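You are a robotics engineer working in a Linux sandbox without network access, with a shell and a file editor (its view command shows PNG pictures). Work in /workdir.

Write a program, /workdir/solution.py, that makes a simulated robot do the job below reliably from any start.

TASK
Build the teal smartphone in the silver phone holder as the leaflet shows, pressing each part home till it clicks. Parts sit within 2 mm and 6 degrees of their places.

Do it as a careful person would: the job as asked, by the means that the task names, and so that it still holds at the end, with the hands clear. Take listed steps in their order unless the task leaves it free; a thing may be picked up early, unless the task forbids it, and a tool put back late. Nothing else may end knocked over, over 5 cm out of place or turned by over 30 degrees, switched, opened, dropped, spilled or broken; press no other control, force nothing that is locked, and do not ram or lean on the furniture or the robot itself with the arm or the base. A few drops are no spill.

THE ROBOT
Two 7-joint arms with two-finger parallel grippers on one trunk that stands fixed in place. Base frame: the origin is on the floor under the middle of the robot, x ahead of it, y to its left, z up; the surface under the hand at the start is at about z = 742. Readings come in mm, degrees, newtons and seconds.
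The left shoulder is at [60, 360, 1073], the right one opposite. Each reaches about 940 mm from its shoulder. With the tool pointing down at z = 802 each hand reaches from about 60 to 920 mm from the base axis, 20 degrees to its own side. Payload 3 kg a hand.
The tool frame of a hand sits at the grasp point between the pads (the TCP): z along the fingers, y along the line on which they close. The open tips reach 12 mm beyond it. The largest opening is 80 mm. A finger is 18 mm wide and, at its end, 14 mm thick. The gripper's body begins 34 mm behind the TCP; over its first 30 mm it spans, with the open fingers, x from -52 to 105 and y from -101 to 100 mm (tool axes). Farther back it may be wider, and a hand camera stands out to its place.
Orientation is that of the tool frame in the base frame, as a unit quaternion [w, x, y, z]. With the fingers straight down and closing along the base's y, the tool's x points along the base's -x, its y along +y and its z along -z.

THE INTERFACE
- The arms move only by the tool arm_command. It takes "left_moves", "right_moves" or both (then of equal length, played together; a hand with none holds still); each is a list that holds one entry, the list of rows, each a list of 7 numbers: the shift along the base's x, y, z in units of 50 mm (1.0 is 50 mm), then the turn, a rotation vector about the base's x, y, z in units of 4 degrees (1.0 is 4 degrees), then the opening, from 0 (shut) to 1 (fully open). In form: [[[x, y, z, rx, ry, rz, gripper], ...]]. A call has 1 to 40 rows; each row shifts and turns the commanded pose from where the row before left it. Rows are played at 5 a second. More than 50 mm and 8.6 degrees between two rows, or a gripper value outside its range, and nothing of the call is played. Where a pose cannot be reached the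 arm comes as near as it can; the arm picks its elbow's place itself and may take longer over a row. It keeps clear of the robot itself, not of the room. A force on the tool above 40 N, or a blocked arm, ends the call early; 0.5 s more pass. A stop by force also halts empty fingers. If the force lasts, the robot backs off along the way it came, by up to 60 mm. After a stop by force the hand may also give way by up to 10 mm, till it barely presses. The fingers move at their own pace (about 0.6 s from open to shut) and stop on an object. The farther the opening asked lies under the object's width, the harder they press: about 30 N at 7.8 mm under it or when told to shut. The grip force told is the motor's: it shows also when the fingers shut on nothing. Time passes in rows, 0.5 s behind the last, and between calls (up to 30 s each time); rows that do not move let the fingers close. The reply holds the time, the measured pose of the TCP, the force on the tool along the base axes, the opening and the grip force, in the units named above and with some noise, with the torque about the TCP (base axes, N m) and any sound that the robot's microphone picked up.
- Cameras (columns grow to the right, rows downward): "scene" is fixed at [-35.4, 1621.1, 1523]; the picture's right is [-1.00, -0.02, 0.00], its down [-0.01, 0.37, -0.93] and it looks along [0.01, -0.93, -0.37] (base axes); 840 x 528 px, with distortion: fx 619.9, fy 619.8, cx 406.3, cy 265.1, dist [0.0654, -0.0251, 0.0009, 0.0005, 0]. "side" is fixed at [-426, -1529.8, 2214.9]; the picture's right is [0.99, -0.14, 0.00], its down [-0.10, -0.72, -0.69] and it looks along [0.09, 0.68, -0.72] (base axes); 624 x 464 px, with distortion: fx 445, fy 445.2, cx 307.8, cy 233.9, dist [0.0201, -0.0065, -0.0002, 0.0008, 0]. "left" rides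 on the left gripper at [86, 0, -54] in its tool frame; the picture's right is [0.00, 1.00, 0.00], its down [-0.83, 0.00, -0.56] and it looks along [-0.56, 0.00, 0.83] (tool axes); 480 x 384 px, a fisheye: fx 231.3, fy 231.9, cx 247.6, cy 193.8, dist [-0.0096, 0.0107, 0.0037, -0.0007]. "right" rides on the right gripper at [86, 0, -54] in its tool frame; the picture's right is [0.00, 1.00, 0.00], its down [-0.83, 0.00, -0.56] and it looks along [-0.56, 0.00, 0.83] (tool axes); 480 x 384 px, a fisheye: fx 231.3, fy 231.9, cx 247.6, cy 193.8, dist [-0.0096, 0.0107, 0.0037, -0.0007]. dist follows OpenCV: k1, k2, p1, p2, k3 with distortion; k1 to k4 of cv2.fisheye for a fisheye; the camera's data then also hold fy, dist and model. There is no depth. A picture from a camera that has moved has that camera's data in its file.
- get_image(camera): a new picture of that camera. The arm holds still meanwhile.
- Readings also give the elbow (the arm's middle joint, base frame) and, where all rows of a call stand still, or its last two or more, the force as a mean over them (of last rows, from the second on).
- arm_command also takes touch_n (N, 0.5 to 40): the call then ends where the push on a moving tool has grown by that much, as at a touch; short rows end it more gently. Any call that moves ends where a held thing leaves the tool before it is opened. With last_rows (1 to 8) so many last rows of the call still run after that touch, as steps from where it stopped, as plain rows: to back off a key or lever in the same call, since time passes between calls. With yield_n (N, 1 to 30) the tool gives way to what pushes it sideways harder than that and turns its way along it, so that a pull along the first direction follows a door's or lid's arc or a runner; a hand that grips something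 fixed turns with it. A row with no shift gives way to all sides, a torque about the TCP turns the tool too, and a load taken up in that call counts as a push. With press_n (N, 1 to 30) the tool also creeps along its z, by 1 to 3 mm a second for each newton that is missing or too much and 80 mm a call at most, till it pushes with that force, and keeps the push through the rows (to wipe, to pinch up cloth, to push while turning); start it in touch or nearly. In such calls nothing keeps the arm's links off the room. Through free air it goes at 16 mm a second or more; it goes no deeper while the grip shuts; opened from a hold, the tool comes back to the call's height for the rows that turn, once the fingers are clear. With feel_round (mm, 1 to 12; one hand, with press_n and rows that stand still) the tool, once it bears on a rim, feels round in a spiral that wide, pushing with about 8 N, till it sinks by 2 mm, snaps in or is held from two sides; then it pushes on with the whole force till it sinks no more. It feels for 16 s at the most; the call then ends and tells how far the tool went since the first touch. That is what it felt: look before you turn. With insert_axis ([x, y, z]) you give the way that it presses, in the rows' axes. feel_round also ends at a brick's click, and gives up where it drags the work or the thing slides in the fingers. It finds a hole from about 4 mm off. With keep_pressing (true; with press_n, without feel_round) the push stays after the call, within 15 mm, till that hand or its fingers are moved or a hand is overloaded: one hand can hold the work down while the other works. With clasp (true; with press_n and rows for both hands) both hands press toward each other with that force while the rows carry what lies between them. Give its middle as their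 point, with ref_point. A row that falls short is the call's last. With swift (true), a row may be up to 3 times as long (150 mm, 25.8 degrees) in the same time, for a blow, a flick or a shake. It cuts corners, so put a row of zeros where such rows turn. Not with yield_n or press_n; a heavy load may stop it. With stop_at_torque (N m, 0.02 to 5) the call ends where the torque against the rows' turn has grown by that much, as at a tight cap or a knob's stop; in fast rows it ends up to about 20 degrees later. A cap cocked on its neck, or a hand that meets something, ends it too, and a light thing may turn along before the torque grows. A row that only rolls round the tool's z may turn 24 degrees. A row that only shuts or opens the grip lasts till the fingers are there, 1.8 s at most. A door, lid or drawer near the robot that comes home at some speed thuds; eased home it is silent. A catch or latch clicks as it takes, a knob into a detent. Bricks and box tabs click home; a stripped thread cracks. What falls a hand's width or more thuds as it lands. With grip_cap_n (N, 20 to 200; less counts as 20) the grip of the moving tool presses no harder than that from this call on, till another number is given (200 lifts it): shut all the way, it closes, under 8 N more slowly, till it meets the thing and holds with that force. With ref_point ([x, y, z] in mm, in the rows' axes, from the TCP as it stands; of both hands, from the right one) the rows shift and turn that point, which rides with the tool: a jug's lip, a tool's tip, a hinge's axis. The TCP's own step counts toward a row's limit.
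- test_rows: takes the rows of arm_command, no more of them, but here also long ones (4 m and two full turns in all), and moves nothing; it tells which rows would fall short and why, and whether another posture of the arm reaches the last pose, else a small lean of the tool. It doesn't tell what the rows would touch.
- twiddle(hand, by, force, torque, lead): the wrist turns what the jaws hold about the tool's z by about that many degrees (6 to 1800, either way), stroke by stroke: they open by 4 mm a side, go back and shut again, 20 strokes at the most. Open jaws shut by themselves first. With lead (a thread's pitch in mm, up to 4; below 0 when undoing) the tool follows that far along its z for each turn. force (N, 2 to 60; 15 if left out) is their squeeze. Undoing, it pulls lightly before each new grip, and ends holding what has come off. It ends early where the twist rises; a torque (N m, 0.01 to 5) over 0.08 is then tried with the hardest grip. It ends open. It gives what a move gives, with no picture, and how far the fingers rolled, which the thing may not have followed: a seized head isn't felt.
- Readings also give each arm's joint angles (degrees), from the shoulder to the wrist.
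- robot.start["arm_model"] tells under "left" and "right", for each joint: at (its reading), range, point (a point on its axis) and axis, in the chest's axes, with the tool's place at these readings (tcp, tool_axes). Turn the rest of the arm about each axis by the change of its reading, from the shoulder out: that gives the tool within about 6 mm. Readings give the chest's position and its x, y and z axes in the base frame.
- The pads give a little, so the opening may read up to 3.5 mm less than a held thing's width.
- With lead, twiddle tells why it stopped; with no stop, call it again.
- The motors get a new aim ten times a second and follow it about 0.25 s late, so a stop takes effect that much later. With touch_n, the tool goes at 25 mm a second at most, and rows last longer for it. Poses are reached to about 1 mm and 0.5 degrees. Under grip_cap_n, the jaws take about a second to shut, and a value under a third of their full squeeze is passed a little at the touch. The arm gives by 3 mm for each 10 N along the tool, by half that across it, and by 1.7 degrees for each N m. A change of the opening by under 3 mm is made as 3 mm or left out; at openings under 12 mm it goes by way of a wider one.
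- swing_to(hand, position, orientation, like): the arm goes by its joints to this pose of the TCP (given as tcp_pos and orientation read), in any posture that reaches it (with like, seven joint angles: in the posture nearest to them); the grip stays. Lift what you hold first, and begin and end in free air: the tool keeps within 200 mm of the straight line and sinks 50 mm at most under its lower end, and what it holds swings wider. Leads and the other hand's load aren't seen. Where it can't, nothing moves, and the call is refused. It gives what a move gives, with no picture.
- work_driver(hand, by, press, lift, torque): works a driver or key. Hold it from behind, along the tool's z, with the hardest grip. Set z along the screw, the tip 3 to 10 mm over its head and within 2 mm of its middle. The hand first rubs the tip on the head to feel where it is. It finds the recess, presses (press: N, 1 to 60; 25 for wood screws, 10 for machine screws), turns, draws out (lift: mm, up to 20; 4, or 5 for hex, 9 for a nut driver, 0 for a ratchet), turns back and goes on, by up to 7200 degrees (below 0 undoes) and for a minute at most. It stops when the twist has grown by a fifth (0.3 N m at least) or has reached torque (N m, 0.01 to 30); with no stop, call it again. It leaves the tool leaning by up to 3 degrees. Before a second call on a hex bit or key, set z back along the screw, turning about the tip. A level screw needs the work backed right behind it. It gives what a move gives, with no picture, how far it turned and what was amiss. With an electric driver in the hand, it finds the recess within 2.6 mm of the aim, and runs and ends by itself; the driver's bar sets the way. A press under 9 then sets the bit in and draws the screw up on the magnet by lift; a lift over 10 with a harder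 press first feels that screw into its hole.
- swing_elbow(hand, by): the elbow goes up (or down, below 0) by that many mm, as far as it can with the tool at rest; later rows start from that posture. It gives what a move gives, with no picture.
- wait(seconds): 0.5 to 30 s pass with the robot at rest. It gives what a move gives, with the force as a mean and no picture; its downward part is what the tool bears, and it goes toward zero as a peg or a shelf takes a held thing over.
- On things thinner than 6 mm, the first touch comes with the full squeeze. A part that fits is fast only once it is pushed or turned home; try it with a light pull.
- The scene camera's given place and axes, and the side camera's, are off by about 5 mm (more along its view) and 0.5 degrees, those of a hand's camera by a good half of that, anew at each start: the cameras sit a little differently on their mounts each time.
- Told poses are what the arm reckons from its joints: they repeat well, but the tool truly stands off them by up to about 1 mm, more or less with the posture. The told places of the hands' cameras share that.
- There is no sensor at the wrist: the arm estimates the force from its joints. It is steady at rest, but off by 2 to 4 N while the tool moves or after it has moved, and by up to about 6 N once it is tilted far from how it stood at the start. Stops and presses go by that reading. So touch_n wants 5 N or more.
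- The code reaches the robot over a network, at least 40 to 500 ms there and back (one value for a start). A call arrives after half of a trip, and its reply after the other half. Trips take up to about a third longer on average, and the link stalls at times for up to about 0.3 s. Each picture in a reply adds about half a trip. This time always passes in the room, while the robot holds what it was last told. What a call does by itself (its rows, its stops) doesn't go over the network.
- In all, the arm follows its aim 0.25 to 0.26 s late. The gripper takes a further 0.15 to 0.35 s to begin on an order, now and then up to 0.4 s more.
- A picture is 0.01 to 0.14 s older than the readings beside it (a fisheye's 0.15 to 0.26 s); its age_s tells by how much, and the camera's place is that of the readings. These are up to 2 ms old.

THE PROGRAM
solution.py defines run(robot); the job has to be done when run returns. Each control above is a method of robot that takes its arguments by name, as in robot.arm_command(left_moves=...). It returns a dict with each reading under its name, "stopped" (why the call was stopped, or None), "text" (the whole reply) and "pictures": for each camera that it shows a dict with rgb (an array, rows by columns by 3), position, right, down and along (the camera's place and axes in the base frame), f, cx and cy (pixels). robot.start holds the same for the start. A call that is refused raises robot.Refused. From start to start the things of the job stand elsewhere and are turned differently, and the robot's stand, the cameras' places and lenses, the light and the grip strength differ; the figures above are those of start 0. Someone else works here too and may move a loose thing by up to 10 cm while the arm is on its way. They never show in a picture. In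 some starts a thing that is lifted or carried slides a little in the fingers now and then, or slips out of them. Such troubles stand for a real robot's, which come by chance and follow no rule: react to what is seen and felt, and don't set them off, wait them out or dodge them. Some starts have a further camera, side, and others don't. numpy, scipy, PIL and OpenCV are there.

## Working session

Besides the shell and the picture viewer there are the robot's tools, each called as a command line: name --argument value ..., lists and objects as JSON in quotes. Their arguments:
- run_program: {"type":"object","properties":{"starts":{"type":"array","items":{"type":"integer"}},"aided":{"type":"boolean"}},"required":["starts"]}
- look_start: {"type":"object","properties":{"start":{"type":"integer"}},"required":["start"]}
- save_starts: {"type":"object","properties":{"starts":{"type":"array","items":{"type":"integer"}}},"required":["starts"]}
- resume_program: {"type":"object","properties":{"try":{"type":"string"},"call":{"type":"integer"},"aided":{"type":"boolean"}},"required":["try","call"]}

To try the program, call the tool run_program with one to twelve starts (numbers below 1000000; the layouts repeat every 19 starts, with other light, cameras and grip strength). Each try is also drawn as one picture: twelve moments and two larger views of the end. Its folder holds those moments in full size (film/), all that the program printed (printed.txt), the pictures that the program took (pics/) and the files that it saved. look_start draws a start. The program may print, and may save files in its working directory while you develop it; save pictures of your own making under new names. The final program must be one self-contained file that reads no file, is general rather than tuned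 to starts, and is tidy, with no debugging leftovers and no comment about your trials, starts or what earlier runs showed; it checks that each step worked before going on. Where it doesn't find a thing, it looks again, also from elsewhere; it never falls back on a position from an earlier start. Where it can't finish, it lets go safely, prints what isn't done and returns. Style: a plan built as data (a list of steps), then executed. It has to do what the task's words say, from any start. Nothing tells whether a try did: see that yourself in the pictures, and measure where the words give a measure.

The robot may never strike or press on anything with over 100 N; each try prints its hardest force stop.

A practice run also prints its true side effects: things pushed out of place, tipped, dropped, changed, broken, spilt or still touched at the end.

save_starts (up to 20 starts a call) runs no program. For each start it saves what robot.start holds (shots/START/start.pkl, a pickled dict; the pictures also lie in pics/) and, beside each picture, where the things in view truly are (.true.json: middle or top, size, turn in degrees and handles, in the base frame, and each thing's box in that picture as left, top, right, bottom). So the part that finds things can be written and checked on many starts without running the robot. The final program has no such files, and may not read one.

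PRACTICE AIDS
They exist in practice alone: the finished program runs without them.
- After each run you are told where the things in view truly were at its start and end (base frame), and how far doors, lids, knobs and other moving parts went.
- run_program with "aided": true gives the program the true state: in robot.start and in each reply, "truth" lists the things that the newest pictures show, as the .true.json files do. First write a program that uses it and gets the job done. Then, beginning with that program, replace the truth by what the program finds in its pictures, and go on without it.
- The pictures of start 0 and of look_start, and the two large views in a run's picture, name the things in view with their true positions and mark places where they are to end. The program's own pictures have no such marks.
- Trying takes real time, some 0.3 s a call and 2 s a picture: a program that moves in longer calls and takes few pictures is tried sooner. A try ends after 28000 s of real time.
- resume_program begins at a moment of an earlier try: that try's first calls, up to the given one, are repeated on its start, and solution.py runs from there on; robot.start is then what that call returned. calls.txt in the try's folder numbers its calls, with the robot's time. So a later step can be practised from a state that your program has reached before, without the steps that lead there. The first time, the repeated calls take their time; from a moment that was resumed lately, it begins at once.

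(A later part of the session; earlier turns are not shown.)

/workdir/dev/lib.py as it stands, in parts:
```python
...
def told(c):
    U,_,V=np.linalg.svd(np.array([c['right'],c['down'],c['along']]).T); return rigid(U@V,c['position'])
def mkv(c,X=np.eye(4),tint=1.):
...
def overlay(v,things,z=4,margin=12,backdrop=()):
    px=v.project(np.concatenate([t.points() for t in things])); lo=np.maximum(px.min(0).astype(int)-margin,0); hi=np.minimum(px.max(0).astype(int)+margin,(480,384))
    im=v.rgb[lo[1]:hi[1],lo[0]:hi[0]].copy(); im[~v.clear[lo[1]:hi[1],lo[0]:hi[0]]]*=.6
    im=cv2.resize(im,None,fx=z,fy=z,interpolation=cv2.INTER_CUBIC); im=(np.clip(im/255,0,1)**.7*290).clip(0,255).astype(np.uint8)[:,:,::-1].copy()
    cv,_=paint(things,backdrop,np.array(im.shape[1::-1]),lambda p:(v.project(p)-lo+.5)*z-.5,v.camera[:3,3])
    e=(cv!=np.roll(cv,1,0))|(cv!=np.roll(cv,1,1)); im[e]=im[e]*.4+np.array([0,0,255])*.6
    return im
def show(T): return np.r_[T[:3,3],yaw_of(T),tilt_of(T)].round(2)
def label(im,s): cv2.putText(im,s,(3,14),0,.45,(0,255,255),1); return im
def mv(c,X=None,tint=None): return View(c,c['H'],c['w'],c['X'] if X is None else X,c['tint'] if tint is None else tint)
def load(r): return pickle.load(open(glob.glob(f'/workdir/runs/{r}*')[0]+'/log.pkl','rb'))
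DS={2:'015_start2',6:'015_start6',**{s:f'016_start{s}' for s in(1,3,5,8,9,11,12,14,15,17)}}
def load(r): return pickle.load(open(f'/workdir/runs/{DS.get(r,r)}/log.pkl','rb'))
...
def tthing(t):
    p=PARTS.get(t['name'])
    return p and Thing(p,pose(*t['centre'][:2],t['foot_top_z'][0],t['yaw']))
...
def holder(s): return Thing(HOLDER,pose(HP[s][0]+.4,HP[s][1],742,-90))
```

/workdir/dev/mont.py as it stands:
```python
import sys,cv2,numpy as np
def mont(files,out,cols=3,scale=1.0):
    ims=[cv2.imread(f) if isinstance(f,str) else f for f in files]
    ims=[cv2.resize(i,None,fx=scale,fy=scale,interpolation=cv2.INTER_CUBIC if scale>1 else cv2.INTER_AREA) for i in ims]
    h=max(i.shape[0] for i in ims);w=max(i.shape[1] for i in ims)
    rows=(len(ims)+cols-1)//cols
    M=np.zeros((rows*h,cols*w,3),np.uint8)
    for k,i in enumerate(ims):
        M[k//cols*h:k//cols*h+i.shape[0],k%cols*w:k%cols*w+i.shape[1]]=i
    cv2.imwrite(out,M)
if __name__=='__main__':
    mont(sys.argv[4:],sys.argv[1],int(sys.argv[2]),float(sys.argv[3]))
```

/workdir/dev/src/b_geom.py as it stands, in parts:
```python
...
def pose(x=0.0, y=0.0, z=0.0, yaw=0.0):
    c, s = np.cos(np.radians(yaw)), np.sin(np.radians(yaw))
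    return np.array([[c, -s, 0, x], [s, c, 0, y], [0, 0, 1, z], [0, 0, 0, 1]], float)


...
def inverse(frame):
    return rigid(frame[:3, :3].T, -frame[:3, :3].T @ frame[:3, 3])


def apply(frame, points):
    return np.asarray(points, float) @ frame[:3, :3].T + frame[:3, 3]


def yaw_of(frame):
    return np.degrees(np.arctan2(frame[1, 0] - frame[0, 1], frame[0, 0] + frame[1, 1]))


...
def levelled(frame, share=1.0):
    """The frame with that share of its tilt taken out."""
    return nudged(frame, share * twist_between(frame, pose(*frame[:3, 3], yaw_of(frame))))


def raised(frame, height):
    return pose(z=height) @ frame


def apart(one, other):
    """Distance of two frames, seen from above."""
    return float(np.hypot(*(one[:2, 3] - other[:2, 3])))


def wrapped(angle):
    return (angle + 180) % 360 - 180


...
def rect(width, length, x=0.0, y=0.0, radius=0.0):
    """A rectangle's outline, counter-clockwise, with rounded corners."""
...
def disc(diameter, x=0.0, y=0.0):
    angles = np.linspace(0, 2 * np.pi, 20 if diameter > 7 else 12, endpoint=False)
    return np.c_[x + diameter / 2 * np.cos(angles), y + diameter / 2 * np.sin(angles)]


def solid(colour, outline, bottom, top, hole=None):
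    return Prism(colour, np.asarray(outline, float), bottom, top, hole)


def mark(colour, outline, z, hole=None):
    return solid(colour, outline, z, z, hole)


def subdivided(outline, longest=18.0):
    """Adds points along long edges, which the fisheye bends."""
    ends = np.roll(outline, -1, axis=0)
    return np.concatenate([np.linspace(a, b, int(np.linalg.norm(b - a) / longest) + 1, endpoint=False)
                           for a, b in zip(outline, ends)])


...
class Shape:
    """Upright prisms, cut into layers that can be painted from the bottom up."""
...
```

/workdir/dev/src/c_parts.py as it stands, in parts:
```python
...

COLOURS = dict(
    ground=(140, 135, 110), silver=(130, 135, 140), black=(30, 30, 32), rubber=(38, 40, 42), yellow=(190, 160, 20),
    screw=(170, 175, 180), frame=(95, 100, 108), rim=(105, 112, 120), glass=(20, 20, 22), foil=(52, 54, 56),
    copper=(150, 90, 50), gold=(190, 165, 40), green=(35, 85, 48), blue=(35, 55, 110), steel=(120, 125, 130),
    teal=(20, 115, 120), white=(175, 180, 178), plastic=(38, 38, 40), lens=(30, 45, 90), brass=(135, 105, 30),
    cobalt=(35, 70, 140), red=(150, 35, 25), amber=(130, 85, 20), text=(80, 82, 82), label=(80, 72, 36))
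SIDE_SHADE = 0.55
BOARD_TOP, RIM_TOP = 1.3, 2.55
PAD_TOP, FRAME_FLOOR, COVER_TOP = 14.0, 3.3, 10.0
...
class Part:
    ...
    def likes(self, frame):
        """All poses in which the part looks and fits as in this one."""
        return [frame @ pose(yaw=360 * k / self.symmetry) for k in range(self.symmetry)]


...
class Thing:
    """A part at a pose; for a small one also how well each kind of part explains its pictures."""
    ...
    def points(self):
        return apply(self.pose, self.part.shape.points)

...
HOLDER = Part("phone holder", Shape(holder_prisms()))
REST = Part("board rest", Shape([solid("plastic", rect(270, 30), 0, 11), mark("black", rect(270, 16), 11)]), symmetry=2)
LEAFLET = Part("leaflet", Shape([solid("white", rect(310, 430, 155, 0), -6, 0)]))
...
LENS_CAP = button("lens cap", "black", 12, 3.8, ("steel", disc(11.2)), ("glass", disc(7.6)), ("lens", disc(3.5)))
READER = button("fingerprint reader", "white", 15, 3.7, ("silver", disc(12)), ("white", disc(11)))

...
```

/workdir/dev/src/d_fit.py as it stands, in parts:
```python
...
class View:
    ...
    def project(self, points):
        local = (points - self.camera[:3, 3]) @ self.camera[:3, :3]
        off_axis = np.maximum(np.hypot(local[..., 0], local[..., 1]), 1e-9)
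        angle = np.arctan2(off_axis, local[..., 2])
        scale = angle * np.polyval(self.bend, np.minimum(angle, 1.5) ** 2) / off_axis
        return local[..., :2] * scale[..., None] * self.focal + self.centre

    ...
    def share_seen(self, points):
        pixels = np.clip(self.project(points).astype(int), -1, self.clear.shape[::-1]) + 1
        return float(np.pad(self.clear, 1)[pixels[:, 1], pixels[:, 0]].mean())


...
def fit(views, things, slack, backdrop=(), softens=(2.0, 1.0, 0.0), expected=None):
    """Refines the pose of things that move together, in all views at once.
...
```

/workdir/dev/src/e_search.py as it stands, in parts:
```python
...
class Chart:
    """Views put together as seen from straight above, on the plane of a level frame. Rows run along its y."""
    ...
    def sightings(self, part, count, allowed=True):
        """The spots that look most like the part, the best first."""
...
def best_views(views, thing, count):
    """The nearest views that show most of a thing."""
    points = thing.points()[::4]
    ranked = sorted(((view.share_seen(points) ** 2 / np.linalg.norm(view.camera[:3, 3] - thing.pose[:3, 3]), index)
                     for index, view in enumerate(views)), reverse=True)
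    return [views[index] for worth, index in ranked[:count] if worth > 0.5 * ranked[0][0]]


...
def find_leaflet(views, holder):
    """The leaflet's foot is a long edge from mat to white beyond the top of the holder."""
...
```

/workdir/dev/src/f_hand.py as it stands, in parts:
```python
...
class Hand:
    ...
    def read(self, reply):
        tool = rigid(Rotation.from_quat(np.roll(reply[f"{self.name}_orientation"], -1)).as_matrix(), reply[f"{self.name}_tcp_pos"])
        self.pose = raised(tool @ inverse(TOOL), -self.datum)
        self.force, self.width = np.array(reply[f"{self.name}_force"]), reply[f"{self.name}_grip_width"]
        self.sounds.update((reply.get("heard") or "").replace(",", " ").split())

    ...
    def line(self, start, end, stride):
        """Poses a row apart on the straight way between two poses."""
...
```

```bash
cd /workdir/dev && python - <<'E'
s=open('src/c_parts.py').read()
a=s.index('COLOURS = dict('); b=s.index('BOARD_TOP, RIM_TOP')
s=s[:a]+'''COLOURS = dict(
    ground=(140, 135, 110), silver=(140, 148, 148), steel=(130, 138, 135), white=(188, 193, 180), screw=(170, 175, 180),
    frame=(98, 105, 108), rim=(102, 110, 110), foil=(52, 56, 55), text=(105, 110, 108), label=(115, 103, 50),
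    black=(27, 30, 28), rubber=(40, 44, 44), plastic=(38, 40, 39), glass=(24, 28, 31), lens=(41, 55, 92),
    yellow=(180, 152, 40), gold=(175, 148, 48), brass=(148, 125, 58), amber=(112, 82, 36), copper=(145, 95, 58),
    red=(138, 48, 34), green=(46, 80, 55), teal=(42, 120, 125), blue=(48, 63, 95), cobalt=(44, 70, 120))
SIDE_SHADE = 0.45
'''+s[b:]
s=s.replace('("silver", disc(12)), ("white", disc(11))','("brass", disc(12)), ("white", disc(11))')
open('src/c_parts.py','w').write(s)
E
cat > t9.py <<'E'
from lib import *
ims=[]
for s,n in((9,'main board'),(17,'slim battery'),(17,'board rest'),(11,'fingerprint reader'),(14,'charging board'),(3,'main board')):
    L=load(s); A=L[0]['all']; T=tthing(A[n]) if n in A else None
    V=[mv(c) for c in L if c['tag'] not in('over',)]
    V=best_views(V,T,2); f=fit(V,[T],(3,3,1,.3,.3,3)); T.pose=f.pose; print(n,A[n],show(f.pose),f.score)
    z=500/np.ptp(V[0].project(T.points()),axis=0).max(); z=max(1,int(z))
    ims.append(overlay(V[0],[T],z,margin=8))
mont(ims,'/workdir/v/a.png',3,.8)
E
python t9.py
```

```text
main board {'name': 'main board', 'centre': [763.0, 223.0, 756.0], 'size': [53.0, 41.0, 6.0], 'yaw': -104.0, 'tilt': 0, 'foot_top_z': [753.0, 759.0]} [ 762.53  223.94  753.17 -103.63    0.4 ] 0.6397863477468491
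slim battery {'name': 'slim battery', 'centre': [685.0, 261.0, 756.0], 'size': [52.0, 54.0, 6.0], 'yaw': -88.0, 'tilt': 0, 'foot_top_z': [753.0, 759.0]} [685.78 260.51 753.02 -88.89   1.37] 0.4662937521934509
board rest {'name': 'board rest', 'centre': [688.0, 171.0, 747.0], 'size': [270.0, 30.0, 11.0], 'yaw': -88.0, 'tilt': 0, 'foot_top_z': [742.0, 753.0]} [690.67 172.51 738.65 -88.71   0.13] 0.13871276378631592
fingerprint reader {'name': 'fingerprint reader', 'centre': [719.0, -129.0, 744.0], 'size': [15.0, 15.0, 4.0], 'yaw': -116.0, 'tilt': 0, 'foot_top_z': [742.0, 746.0]} [ 719.   -129.64  742.06 -107.44    0.65] 0.9079669713973999
charging board {'name': 'charging board', 'centre': [431.0, -76.0, 750.0], 'size': [53.0, 23.0, 6.0], 'yaw': -29.0, 'tilt': 28, 'foot_top_z': [742.0, 758.0]} [430.17 -75.38 745.74 -28.4    1.29] 0.411703959107399
main board {'name': 'main board', 'centre': [593.0, 174.0, 756.0], 'size': [53.0, 41.0, 6.0], 'yaw': -90.0, 'tilt': 0, 'foot_top_z': [753.0, 759.0]} [594.55 174.18 753.09 -90.11   0.19] 0.7145029976963997
```

View /workdir/v/a.png

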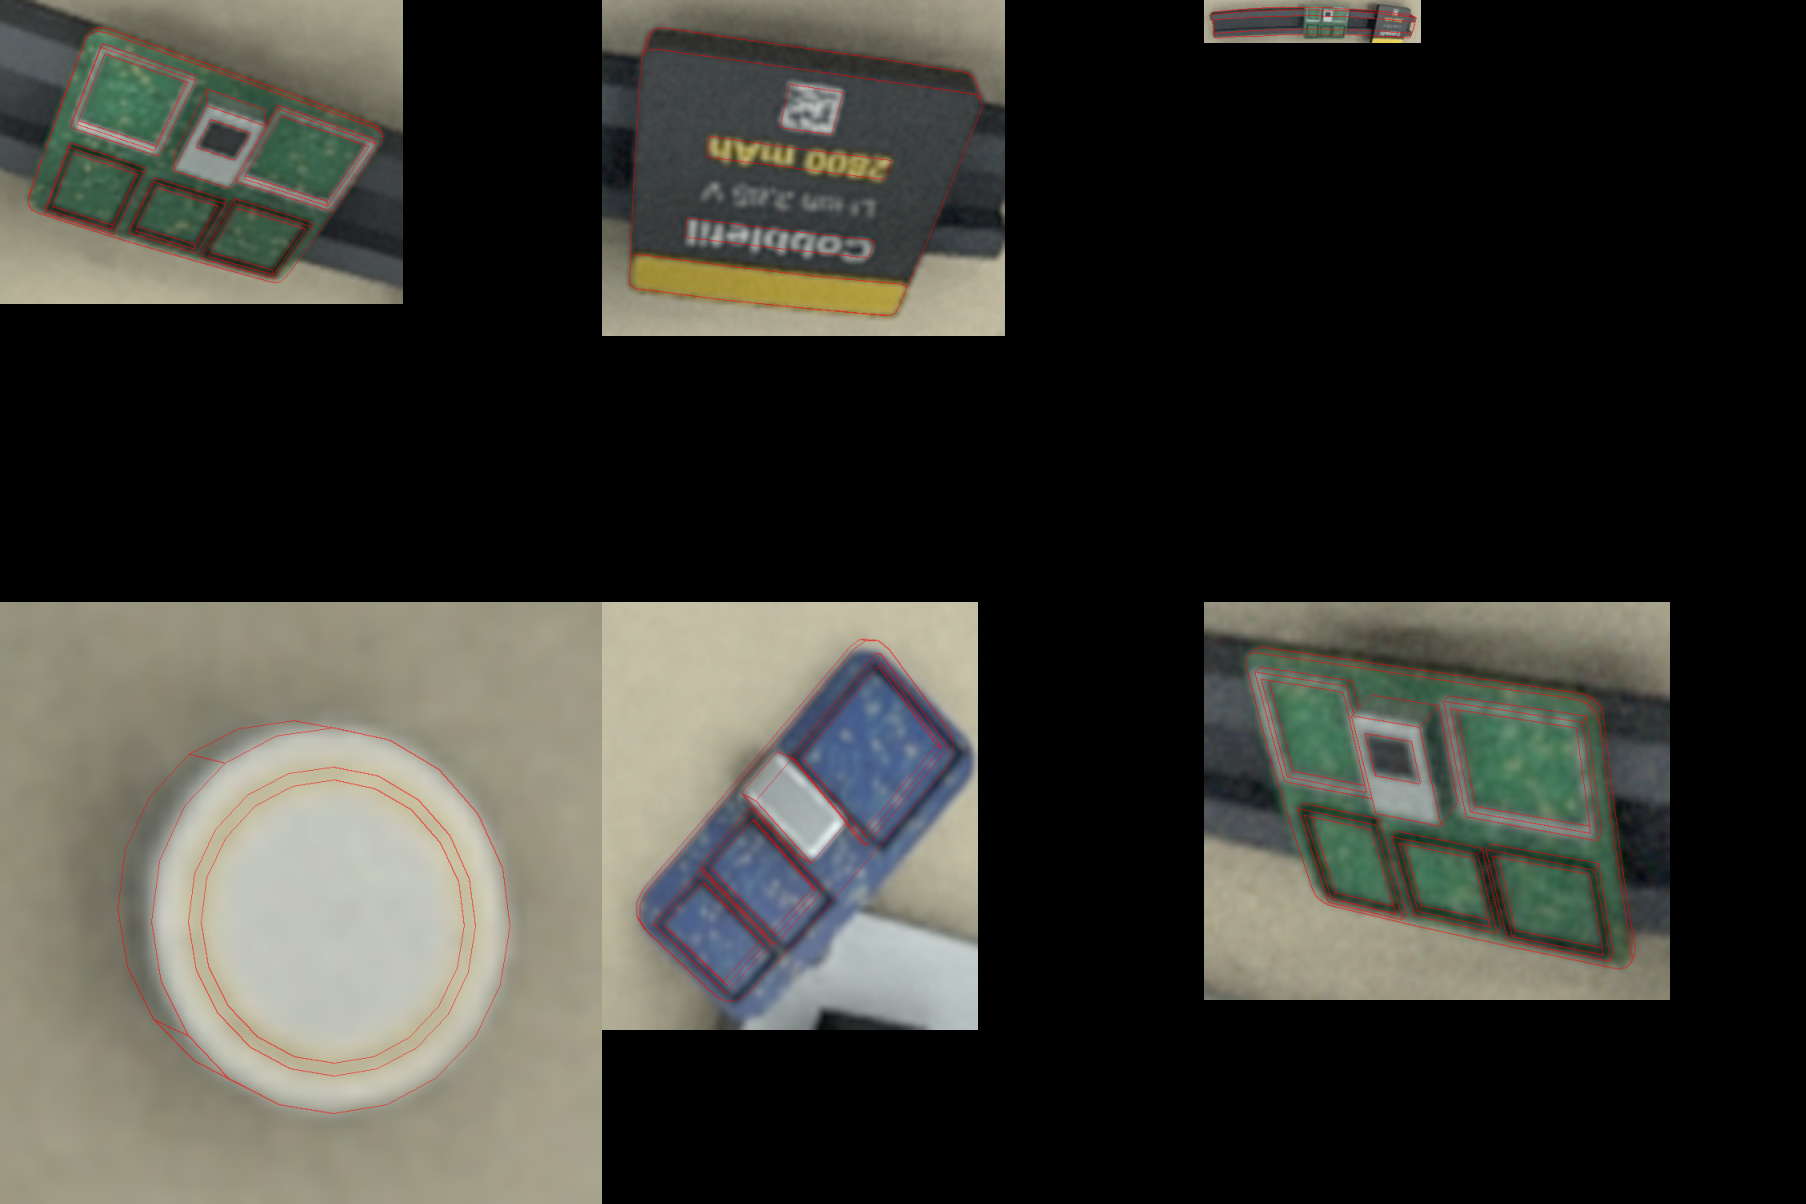

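```bash
cd /workdir/dev && cat > t10.py <<'E'
from lib import *
D=[]
for s in (9,17,3):
    L=load(s); A=L[0]['all']; M=tthing(A['main board']); B=tthing(A['slim battery'])
    V=[mv(c) for c in L if c['tag'] in('main board','slim battery')] ; V+=best_views([mv(c) for c in L if c['tag']=='survey'],M,1)
    M.pose=fit(V,[M],(3,3,1,.3,.3,3)).pose; B.pose=fit(V,[B],(3,3,1,.3,.3,3)).pose; D.append((V,M,B))
for W,w,h in [(30,6,3),(30,8,3),(30,7,3),(30,7,5),(30,7,2),(29,7,3),(31,7,3),(30,5,3)]:
    R=Part('r',Shape([solid('rubber',rect(270,W),0,h),*[solid('rubber',rect(270,w,0,y),h,11) for y in((w-W)/2,(W-w)/2)]]),symmetry=2); out=[]
    for V,M,B in D:
        f=fit(V,[Thing(R,raised(M.pose,-11))],(3,3,.3,.3,.3,3),[M,B]); out.append(f.score); p=show(inverse(M.pose)@f.pose)
    print(W,w,h,np.round(out,3),p)
R=Part('r',Shape([solid('rubber',rect(270,30),0,3),*[solid('rubber',rect(270,7,0,y),3,11) for y in(-11.5,11.5)]]),symmetry=2)
ims=[]
for V,M,B in D[:2]:
    f=fit(V,[Thing(R,raised(M.pose,-11))],(3,3,.3,.3,.3,3),[M,B]); ims.append(overlay(V[1],[Thing(R,f.pose),M,B],4))
mont(ims,'/workdir/v/a.png',2,.6)
E
python t10.py
```

```text
30 6 3 [0.69  0.705 0.688] [  0.61  -0.41 -10.97   0.06   4.04]
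30 8 3 [0.751 0.764 0.701] [  0.71  -0.13 -11.19   0.07   3.27]
30 7 3 [0.735 0.749 0.692] [  0.68  -0.35 -10.98   0.07   3.75]
30 7 5 [0.742 0.736 0.698] [  0.72  -0.23 -11.19   0.03   3.69]
30 7 2 [0.711 0.737 0.686] [  0.67  -0.33 -10.97   0.08   3.63]
29 7 3 [0.785 0.78  0.74 ] [  0.65  -0.03 -11.19   0.2    0.39]
31 7 3 [0.658 0.646 0.643] [  0.67  -0.54 -10.85  -0.07   6.21]
30 5 3 [0.654 0.672 0.67 ] [  0.62  -0.3  -11.06   0.1    3.92]
```

View /workdir/v/a.png

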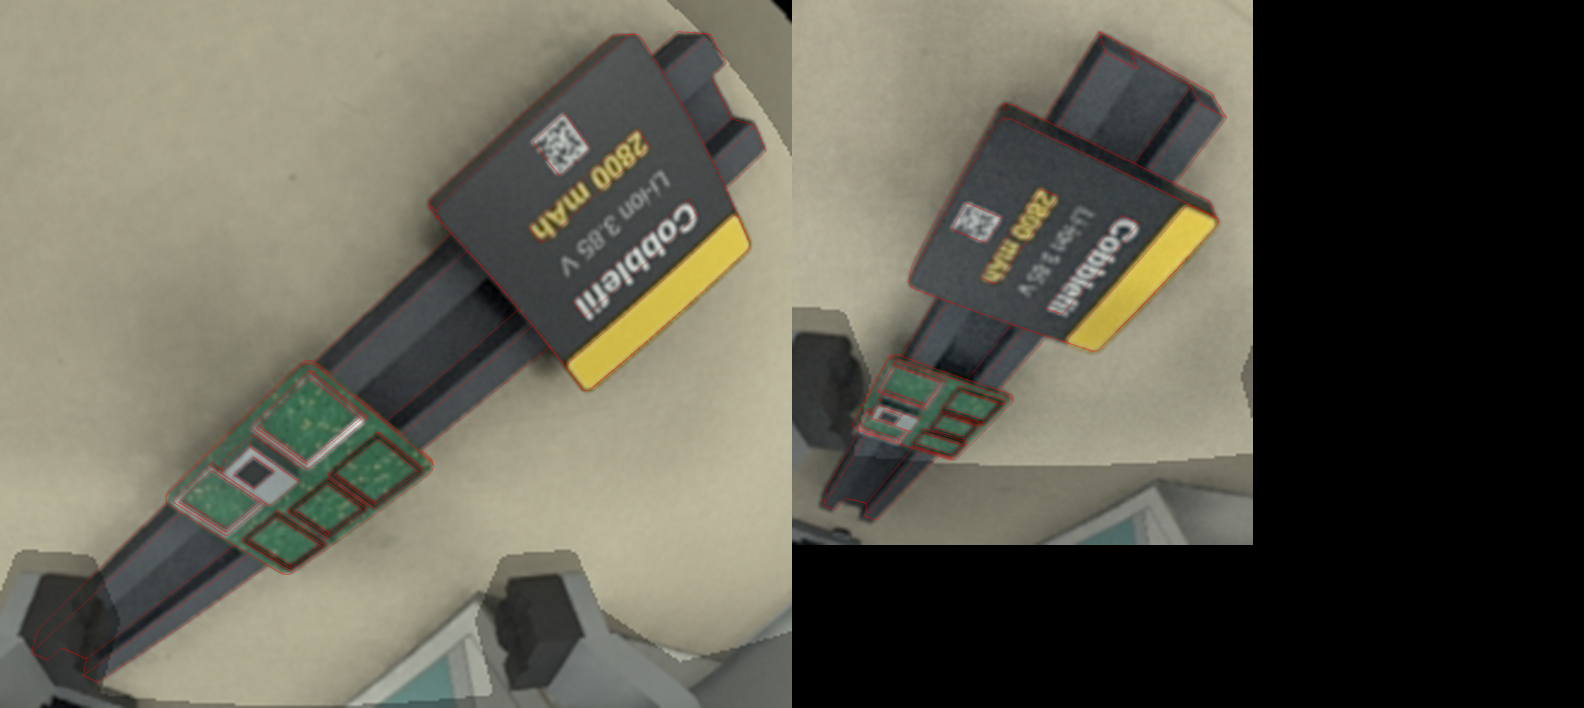

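```bash
cd /workdir/dev && python - <<'E'
s=open('src/c_parts.py').read()
s=s.replace('''REST = Part("board rest", Shape([solid("plastic", rect(270, 30), 0, 11), mark("black", rect(270, 16), 11)]), symmetry=2)''','''REST = Part("board rest", Shape([solid("black", rect(270, 28.6), 0, 4),
                                 *[solid("rubber", rect(270, 7.5, 0, y), 4, 11) for y in (-10.55, 10.55)]]), symmetry=2)''')
open('src/c_parts.py','w').write(s)
E
cat > t11.py <<'E'
from lib import *
from multiprocessing import Pool
def job(s):
    L=load(s); A=L[0]['all']; H=holder(s); V=[mv(c) for c in L if c['tag']=='survey']; out=str(s)
    l=find_leaflet(V,H); out+=' leaf %.2f %s'%(l.score,show(inverse(H.pose)@levelled(l.pose))[[0,1,3]].round(1))
    ch={z:Chart(V,pose(*H.pose[:2,3],742+z),500,900,2.5) for z in(5,15)}
    for n,z in (('phone frame',5),('back cover',15),('main board',15),('slim battery',15),('charging board',5),('board rest',5)):
        T=tthing(A[n]) if n in A else Thing(REST,tthing(A['main board']).pose)
        S=ch[z].sightings(T.part,6); k=[i for i,x in enumerate(S) if apart(x.pose,T.pose)<12]
        if k:
            x=S[k[0]]; dy=min(abs(wrapped(yaw_of(p)-yaw_of(x.pose))) for p in T.part.likes(T.pose)); o=[y.score for y in S if apart(y.pose,T.pose)>=12]
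            out+=' | %s #%d %.2f/%.2f d%.0f y%.0f'%(n.split()[1][:4],k[0],x.score,o[0],apart(x.pose,T.pose),dy)
        else: out+=' | %s MISS'%n
    return out
with Pool(2) as p: print('\n'.join(p.map(job,DS)))
E
time python t11.py
```

```text
2 leaf 0.22 [-16.1 116.8  93. ] | fram #0 0.89/0.76 d1 y0 | cove #0 0.87/0.65 d5 y2 | main board MISS | batt #1 0.75/0.76 d2 y3 | boar #0 0.94/0.73 d1 y2 | rest #4 0.80/0.81 d4 y3
6 leaf 0.29 [  2.5 170.   90. ] | fram #0 0.91/0.79 d1 y0 | cove #0 0.92/0.57 d1 y1 | boar #4 0.74/0.77 d10 y8 | batt #1 0.76/0.78 d9 y4 | boar #0 0.77/0.74 d2 y3 | rest #0 0.84/0.75 d3 y2
1 leaf 0.26 [  5.  162.5  90. ] | fram #0 0.92/0.79 d2 y2 | cove #0 0.87/0.81 d6 y2 | main board MISS | slim battery MISS | boar #0 0.96/0.76 d2 y0 | rest #0 0.84/0.76 d3 y0
3 leaf 0.28 [-112.   131.8   93. ] | fram #0 0.92/0.77 d1 y2 | cove #0 0.86/0.50 d1 y3 | main board MISS | batt #3 0.71/0.75 d9 y6 | boar #0 0.95/0.74 d2 y1 | rest #0 0.83/0.79 d2 y0
5 leaf 0.15 [ 33.5 153.4  91.5] | fram #2 0.75/0.76 d3 y4 | cove #0 0.93/0.87 d1 y0 | main board MISS | slim battery MISS | charging board MISS | rest #0 0.83/0.74 d4 y4
8 leaf 0.19 [ -2.5 172.5  90. ] | fram #0 0.87/0.76 d0 y1 | cove #0 0.85/0.54 d1 y1 | main board MISS | batt #2 0.74/0.79 d11 y0 | boar #0 0.93/0.78 d2 y1 | rest #0 0.85/0.72 d1 y0
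9 leaf 0.31 [ 30.5 170.9  91.5] | fram #0 0.84/0.73 d1 y3 | cove #0 0.87/0.81 d3 y1 | boar #5 0.70/0.77 d8 y94 | slim battery MISS | charging board MISS | rest #0 0.81/0.80 d3 y2
11 leaf 0.26 [-36.  153.5  88.5] | fram #0 0.92/0.79 d1 y0 | cove #0 0.92/0.61 d4 y3 | main board MISS | batt #2 0.71/0.73 d2 y2 | boar #0 0.94/0.75 d2 y1 | rest #0 0.81/0.81 d8 y4
12 leaf 0.19 [ 10.4 177.8  91.5] | fram #0 0.80/0.73 d0 y2 | cove #0 0.91/0.81 d1 y1 | boar #5 0.73/0.79 d9 y5 | batt #2 0.74/0.79 d11 y1 | boar #0 0.95/0.72 d1 y2 | rest #0 0.85/0.74 d2 y1
14 leaf 0.30 [ -2.5 162.5  90. ] | fram #0 0.92/0.80 d1 y2 | cove #0 0.89/0.53 d3 y1 | main board MISS | batt #1 0.77/0.79 d7 y3 | boar #0 0.92/0.77 d1 y1 | rest #0 0.81/0.76 d3 y3
15 leaf 0.33 [-110.5  173.    88.5] | fram #0 0.89/0.75 d1 y1 | cove #0 0.85/0.60 d2 y1 | boar #4 0.71/0.74 d9 y6 | batt #1 0.75/0.77 d3 y0 | boar #0 0.93/0.75 d2 y0 | rest #1 0.82/0.83 d2 y0
17 leaf 0.34 [-27.5 175.   90. ] | fram #0 0.93/0.78 d1 y1 | cove #0 0.90/0.64 d2 y2 | boar #1 0.74/0.76 d6 y2 | slim battery MISS | charging board MISS | rest #0 0.83/0.73 d3 y2
real	0m56.020s
user	1m47.973s
sys	0m0.812s
```

```bash
cd /workdir/dev && cat > t12.py <<'E'
from lib import *
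ims=[]
for s in (3,15,5,9,1,11):
    L=load(s); H=holder(s); V=[mv(c) for c in L if c['tag']=='survey']
    F=H.pose@pose(y=40,yaw=180)@np.diag([-1.,1,1,1]); ch=Chart(V,H.pose@pose(y=40),960,560,1.6); im=ch.rgb[::-1,:,::-1].clip(0,255).astype(np.uint8).copy()
    l=find_leaflet(V,H); e=apply(inverse(ch.frame)@l.pose,[[0,-215,0],[0,215,0]])[:,:2]; e=np.c_[(e[:,0]+480)/1.6,(280-e[:,1])/1.6].astype(int)
    cv2.line(im,tuple(e[0].tolist()),tuple(e[1].tolist()),(0,0,255),1); ims.append(label(im,str(s)))
mont(ims,'/workdir/v/a.png',3,1)
E
python t12.py
```

```text
(no output)
```

View /workdir/v/a.png

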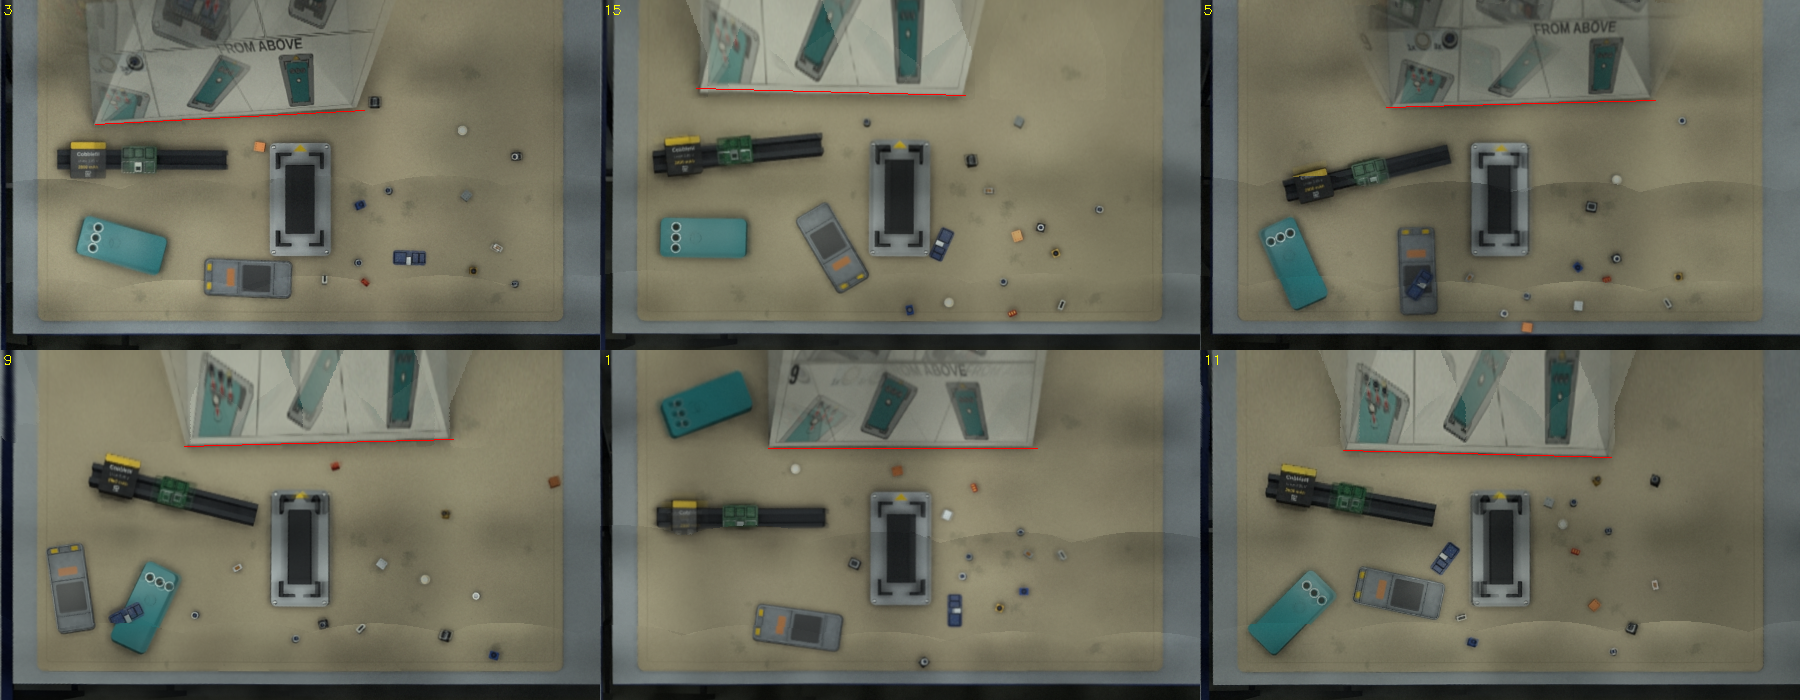

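```bash
cd /workdir/dev && cat > t13.py <<'E'
from lib import *
ims=[]
for s in DS:
    L=load(s)
    for c in L:
        t=[t for t in c['truth'] if 'leaf' in t['name'] or 'guide' in t['name'] or 'instr' in t['name']]
        if t: print(s,t[0]); break
for s,idx in ((3,(16,-1)),(2,(5,-1)),(1,(8,-1))):
    L=load(s); H=holder(s); V=[mv(c) for c in L if c['tag']=='survey']; l=find_leaflet(V,H); T=Thing(LEAFLET,l.pose)
    W=[c for c in L if c['tag']!='over']; 
    for end in (-215,215):
        p=apply(T.pose,[[10,end,0],[40,end*.9,0],[0,end*.9,0]])
        c=max(W,key=lambda c:mv(c).share_seen(p)/np.linalg.norm(c['position']-p[0])); v=mv(c)
        im=(np.clip(v.rgb/255,0,1)**.7*290).clip(0,255).astype(np.uint8)[:,:,::-1].copy(); im=cv2.resize(im,None,fx=2,fy=2,interpolation=cv2.INTER_CUBIC)
        for q in v.project(apply(T.pose,np.c_[subdivided(rect(310,430,155,0),8),np.zeros(len(subdivided(rect(310,430,155,0),8)))])): cv2.circle(im,tuple((q*2+.5).astype(int).tolist()),1,(0,0,255),-1)
        x,y=np.clip((v.project(p[0])*2).astype(int)-(220,200),0,(520,368)); ims.append(label(im[y:y+400,x:x+440].copy(),str(s)))
mont(ims,'/workdir/v/a.png',3,1.2)
E
python t13.py
```

```text
2 {'name': 'leaflet', 'centre': [891.0, -154.0, 875.0], 'size': [420.0, 193.0, 265.0], 'yaw': -87.0, 'tilt': 0, 'foot_top_z': [742.0, 1007.0]}
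6 {'name': 'leaflet', 'centre': [839.0, -180.0, 875.0], 'size': [420.0, 193.0, 265.0], 'yaw': -90.0, 'tilt': 0, 'foot_top_z': [742.0, 1007.0]}
1 {'name': 'leaflet', 'centre': [789.0, -130.0, 875.0], 'size': [420.0, 193.0, 265.0], 'yaw': -90.0, 'tilt': 0, 'foot_top_z': [742.0, 1007.0]}
3 {'name': 'leaflet', 'centre': [758.0, 49.0, 875.0], 'size': [420.0, 193.0, 265.0], 'yaw': -86.0, 'tilt': 0, 'foot_top_z': [742.0, 1007.0]}
5 {'name': 'leaflet', 'centre': [779.0, -209.0, 875.0], 'size': [420.0, 193.0, 265.0], 'yaw': -88.0, 'tilt': 0, 'foot_top_z': [742.0, 1007.0]}
8 {'name': 'leaflet', 'centre': [848.0, -26.0, 875.0], 'size': [420.0, 193.0, 265.0], 'yaw': -90.0, 'tilt': 0, 'foot_top_z': [742.0, 1007.0]}
9 {'name': 'leaflet', 'centre': [943.0, -6.0, 875.0], 'size': [420.0, 193.0, 265.0], 'yaw': -88.0, 'tilt': 0, 'foot_top_z': [742.0, 1007.0]}
11 {'name': 'leaflet', 'centre': [927.0, 4.0, 875.0], 'size': [420.0, 193.0, 265.0], 'yaw': -92.0, 'tilt': 0, 'foot_top_z': [742.0, 1007.0]}
12 {'name': 'leaflet', 'centre': [849.0, -83.0, 875.0], 'size': [420.0, 193.0, 265.0], 'yaw': -90.0, 'tilt': 0, 'foot_top_z': [742.0, 1007.0]}
14 {'name': 'leaflet', 'centre': [789.0, -30.0, 875.0], 'size': [420.0, 193.0, 265.0], 'yaw': -90.0, 'tilt': 0, 'foot_top_z': [742.0, 1007.0]}
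15 {'name': 'leaflet', 'centre': [941.0, 32.0, 875.0], 'size': [420.0, 193.0, 265.0], 'yaw': -91.0, 'tilt': 0, 'foot_top_z': [742.0, 1007.0]}
17 {'name': 'leaflet', 'centre': [899.0, -59.0, 875.0], 'size': [420.0, 193.0, 265.0], 'yaw': -90.0, 'tilt': 0, 'foot_top_z': [742.0, 1007.0]}
```

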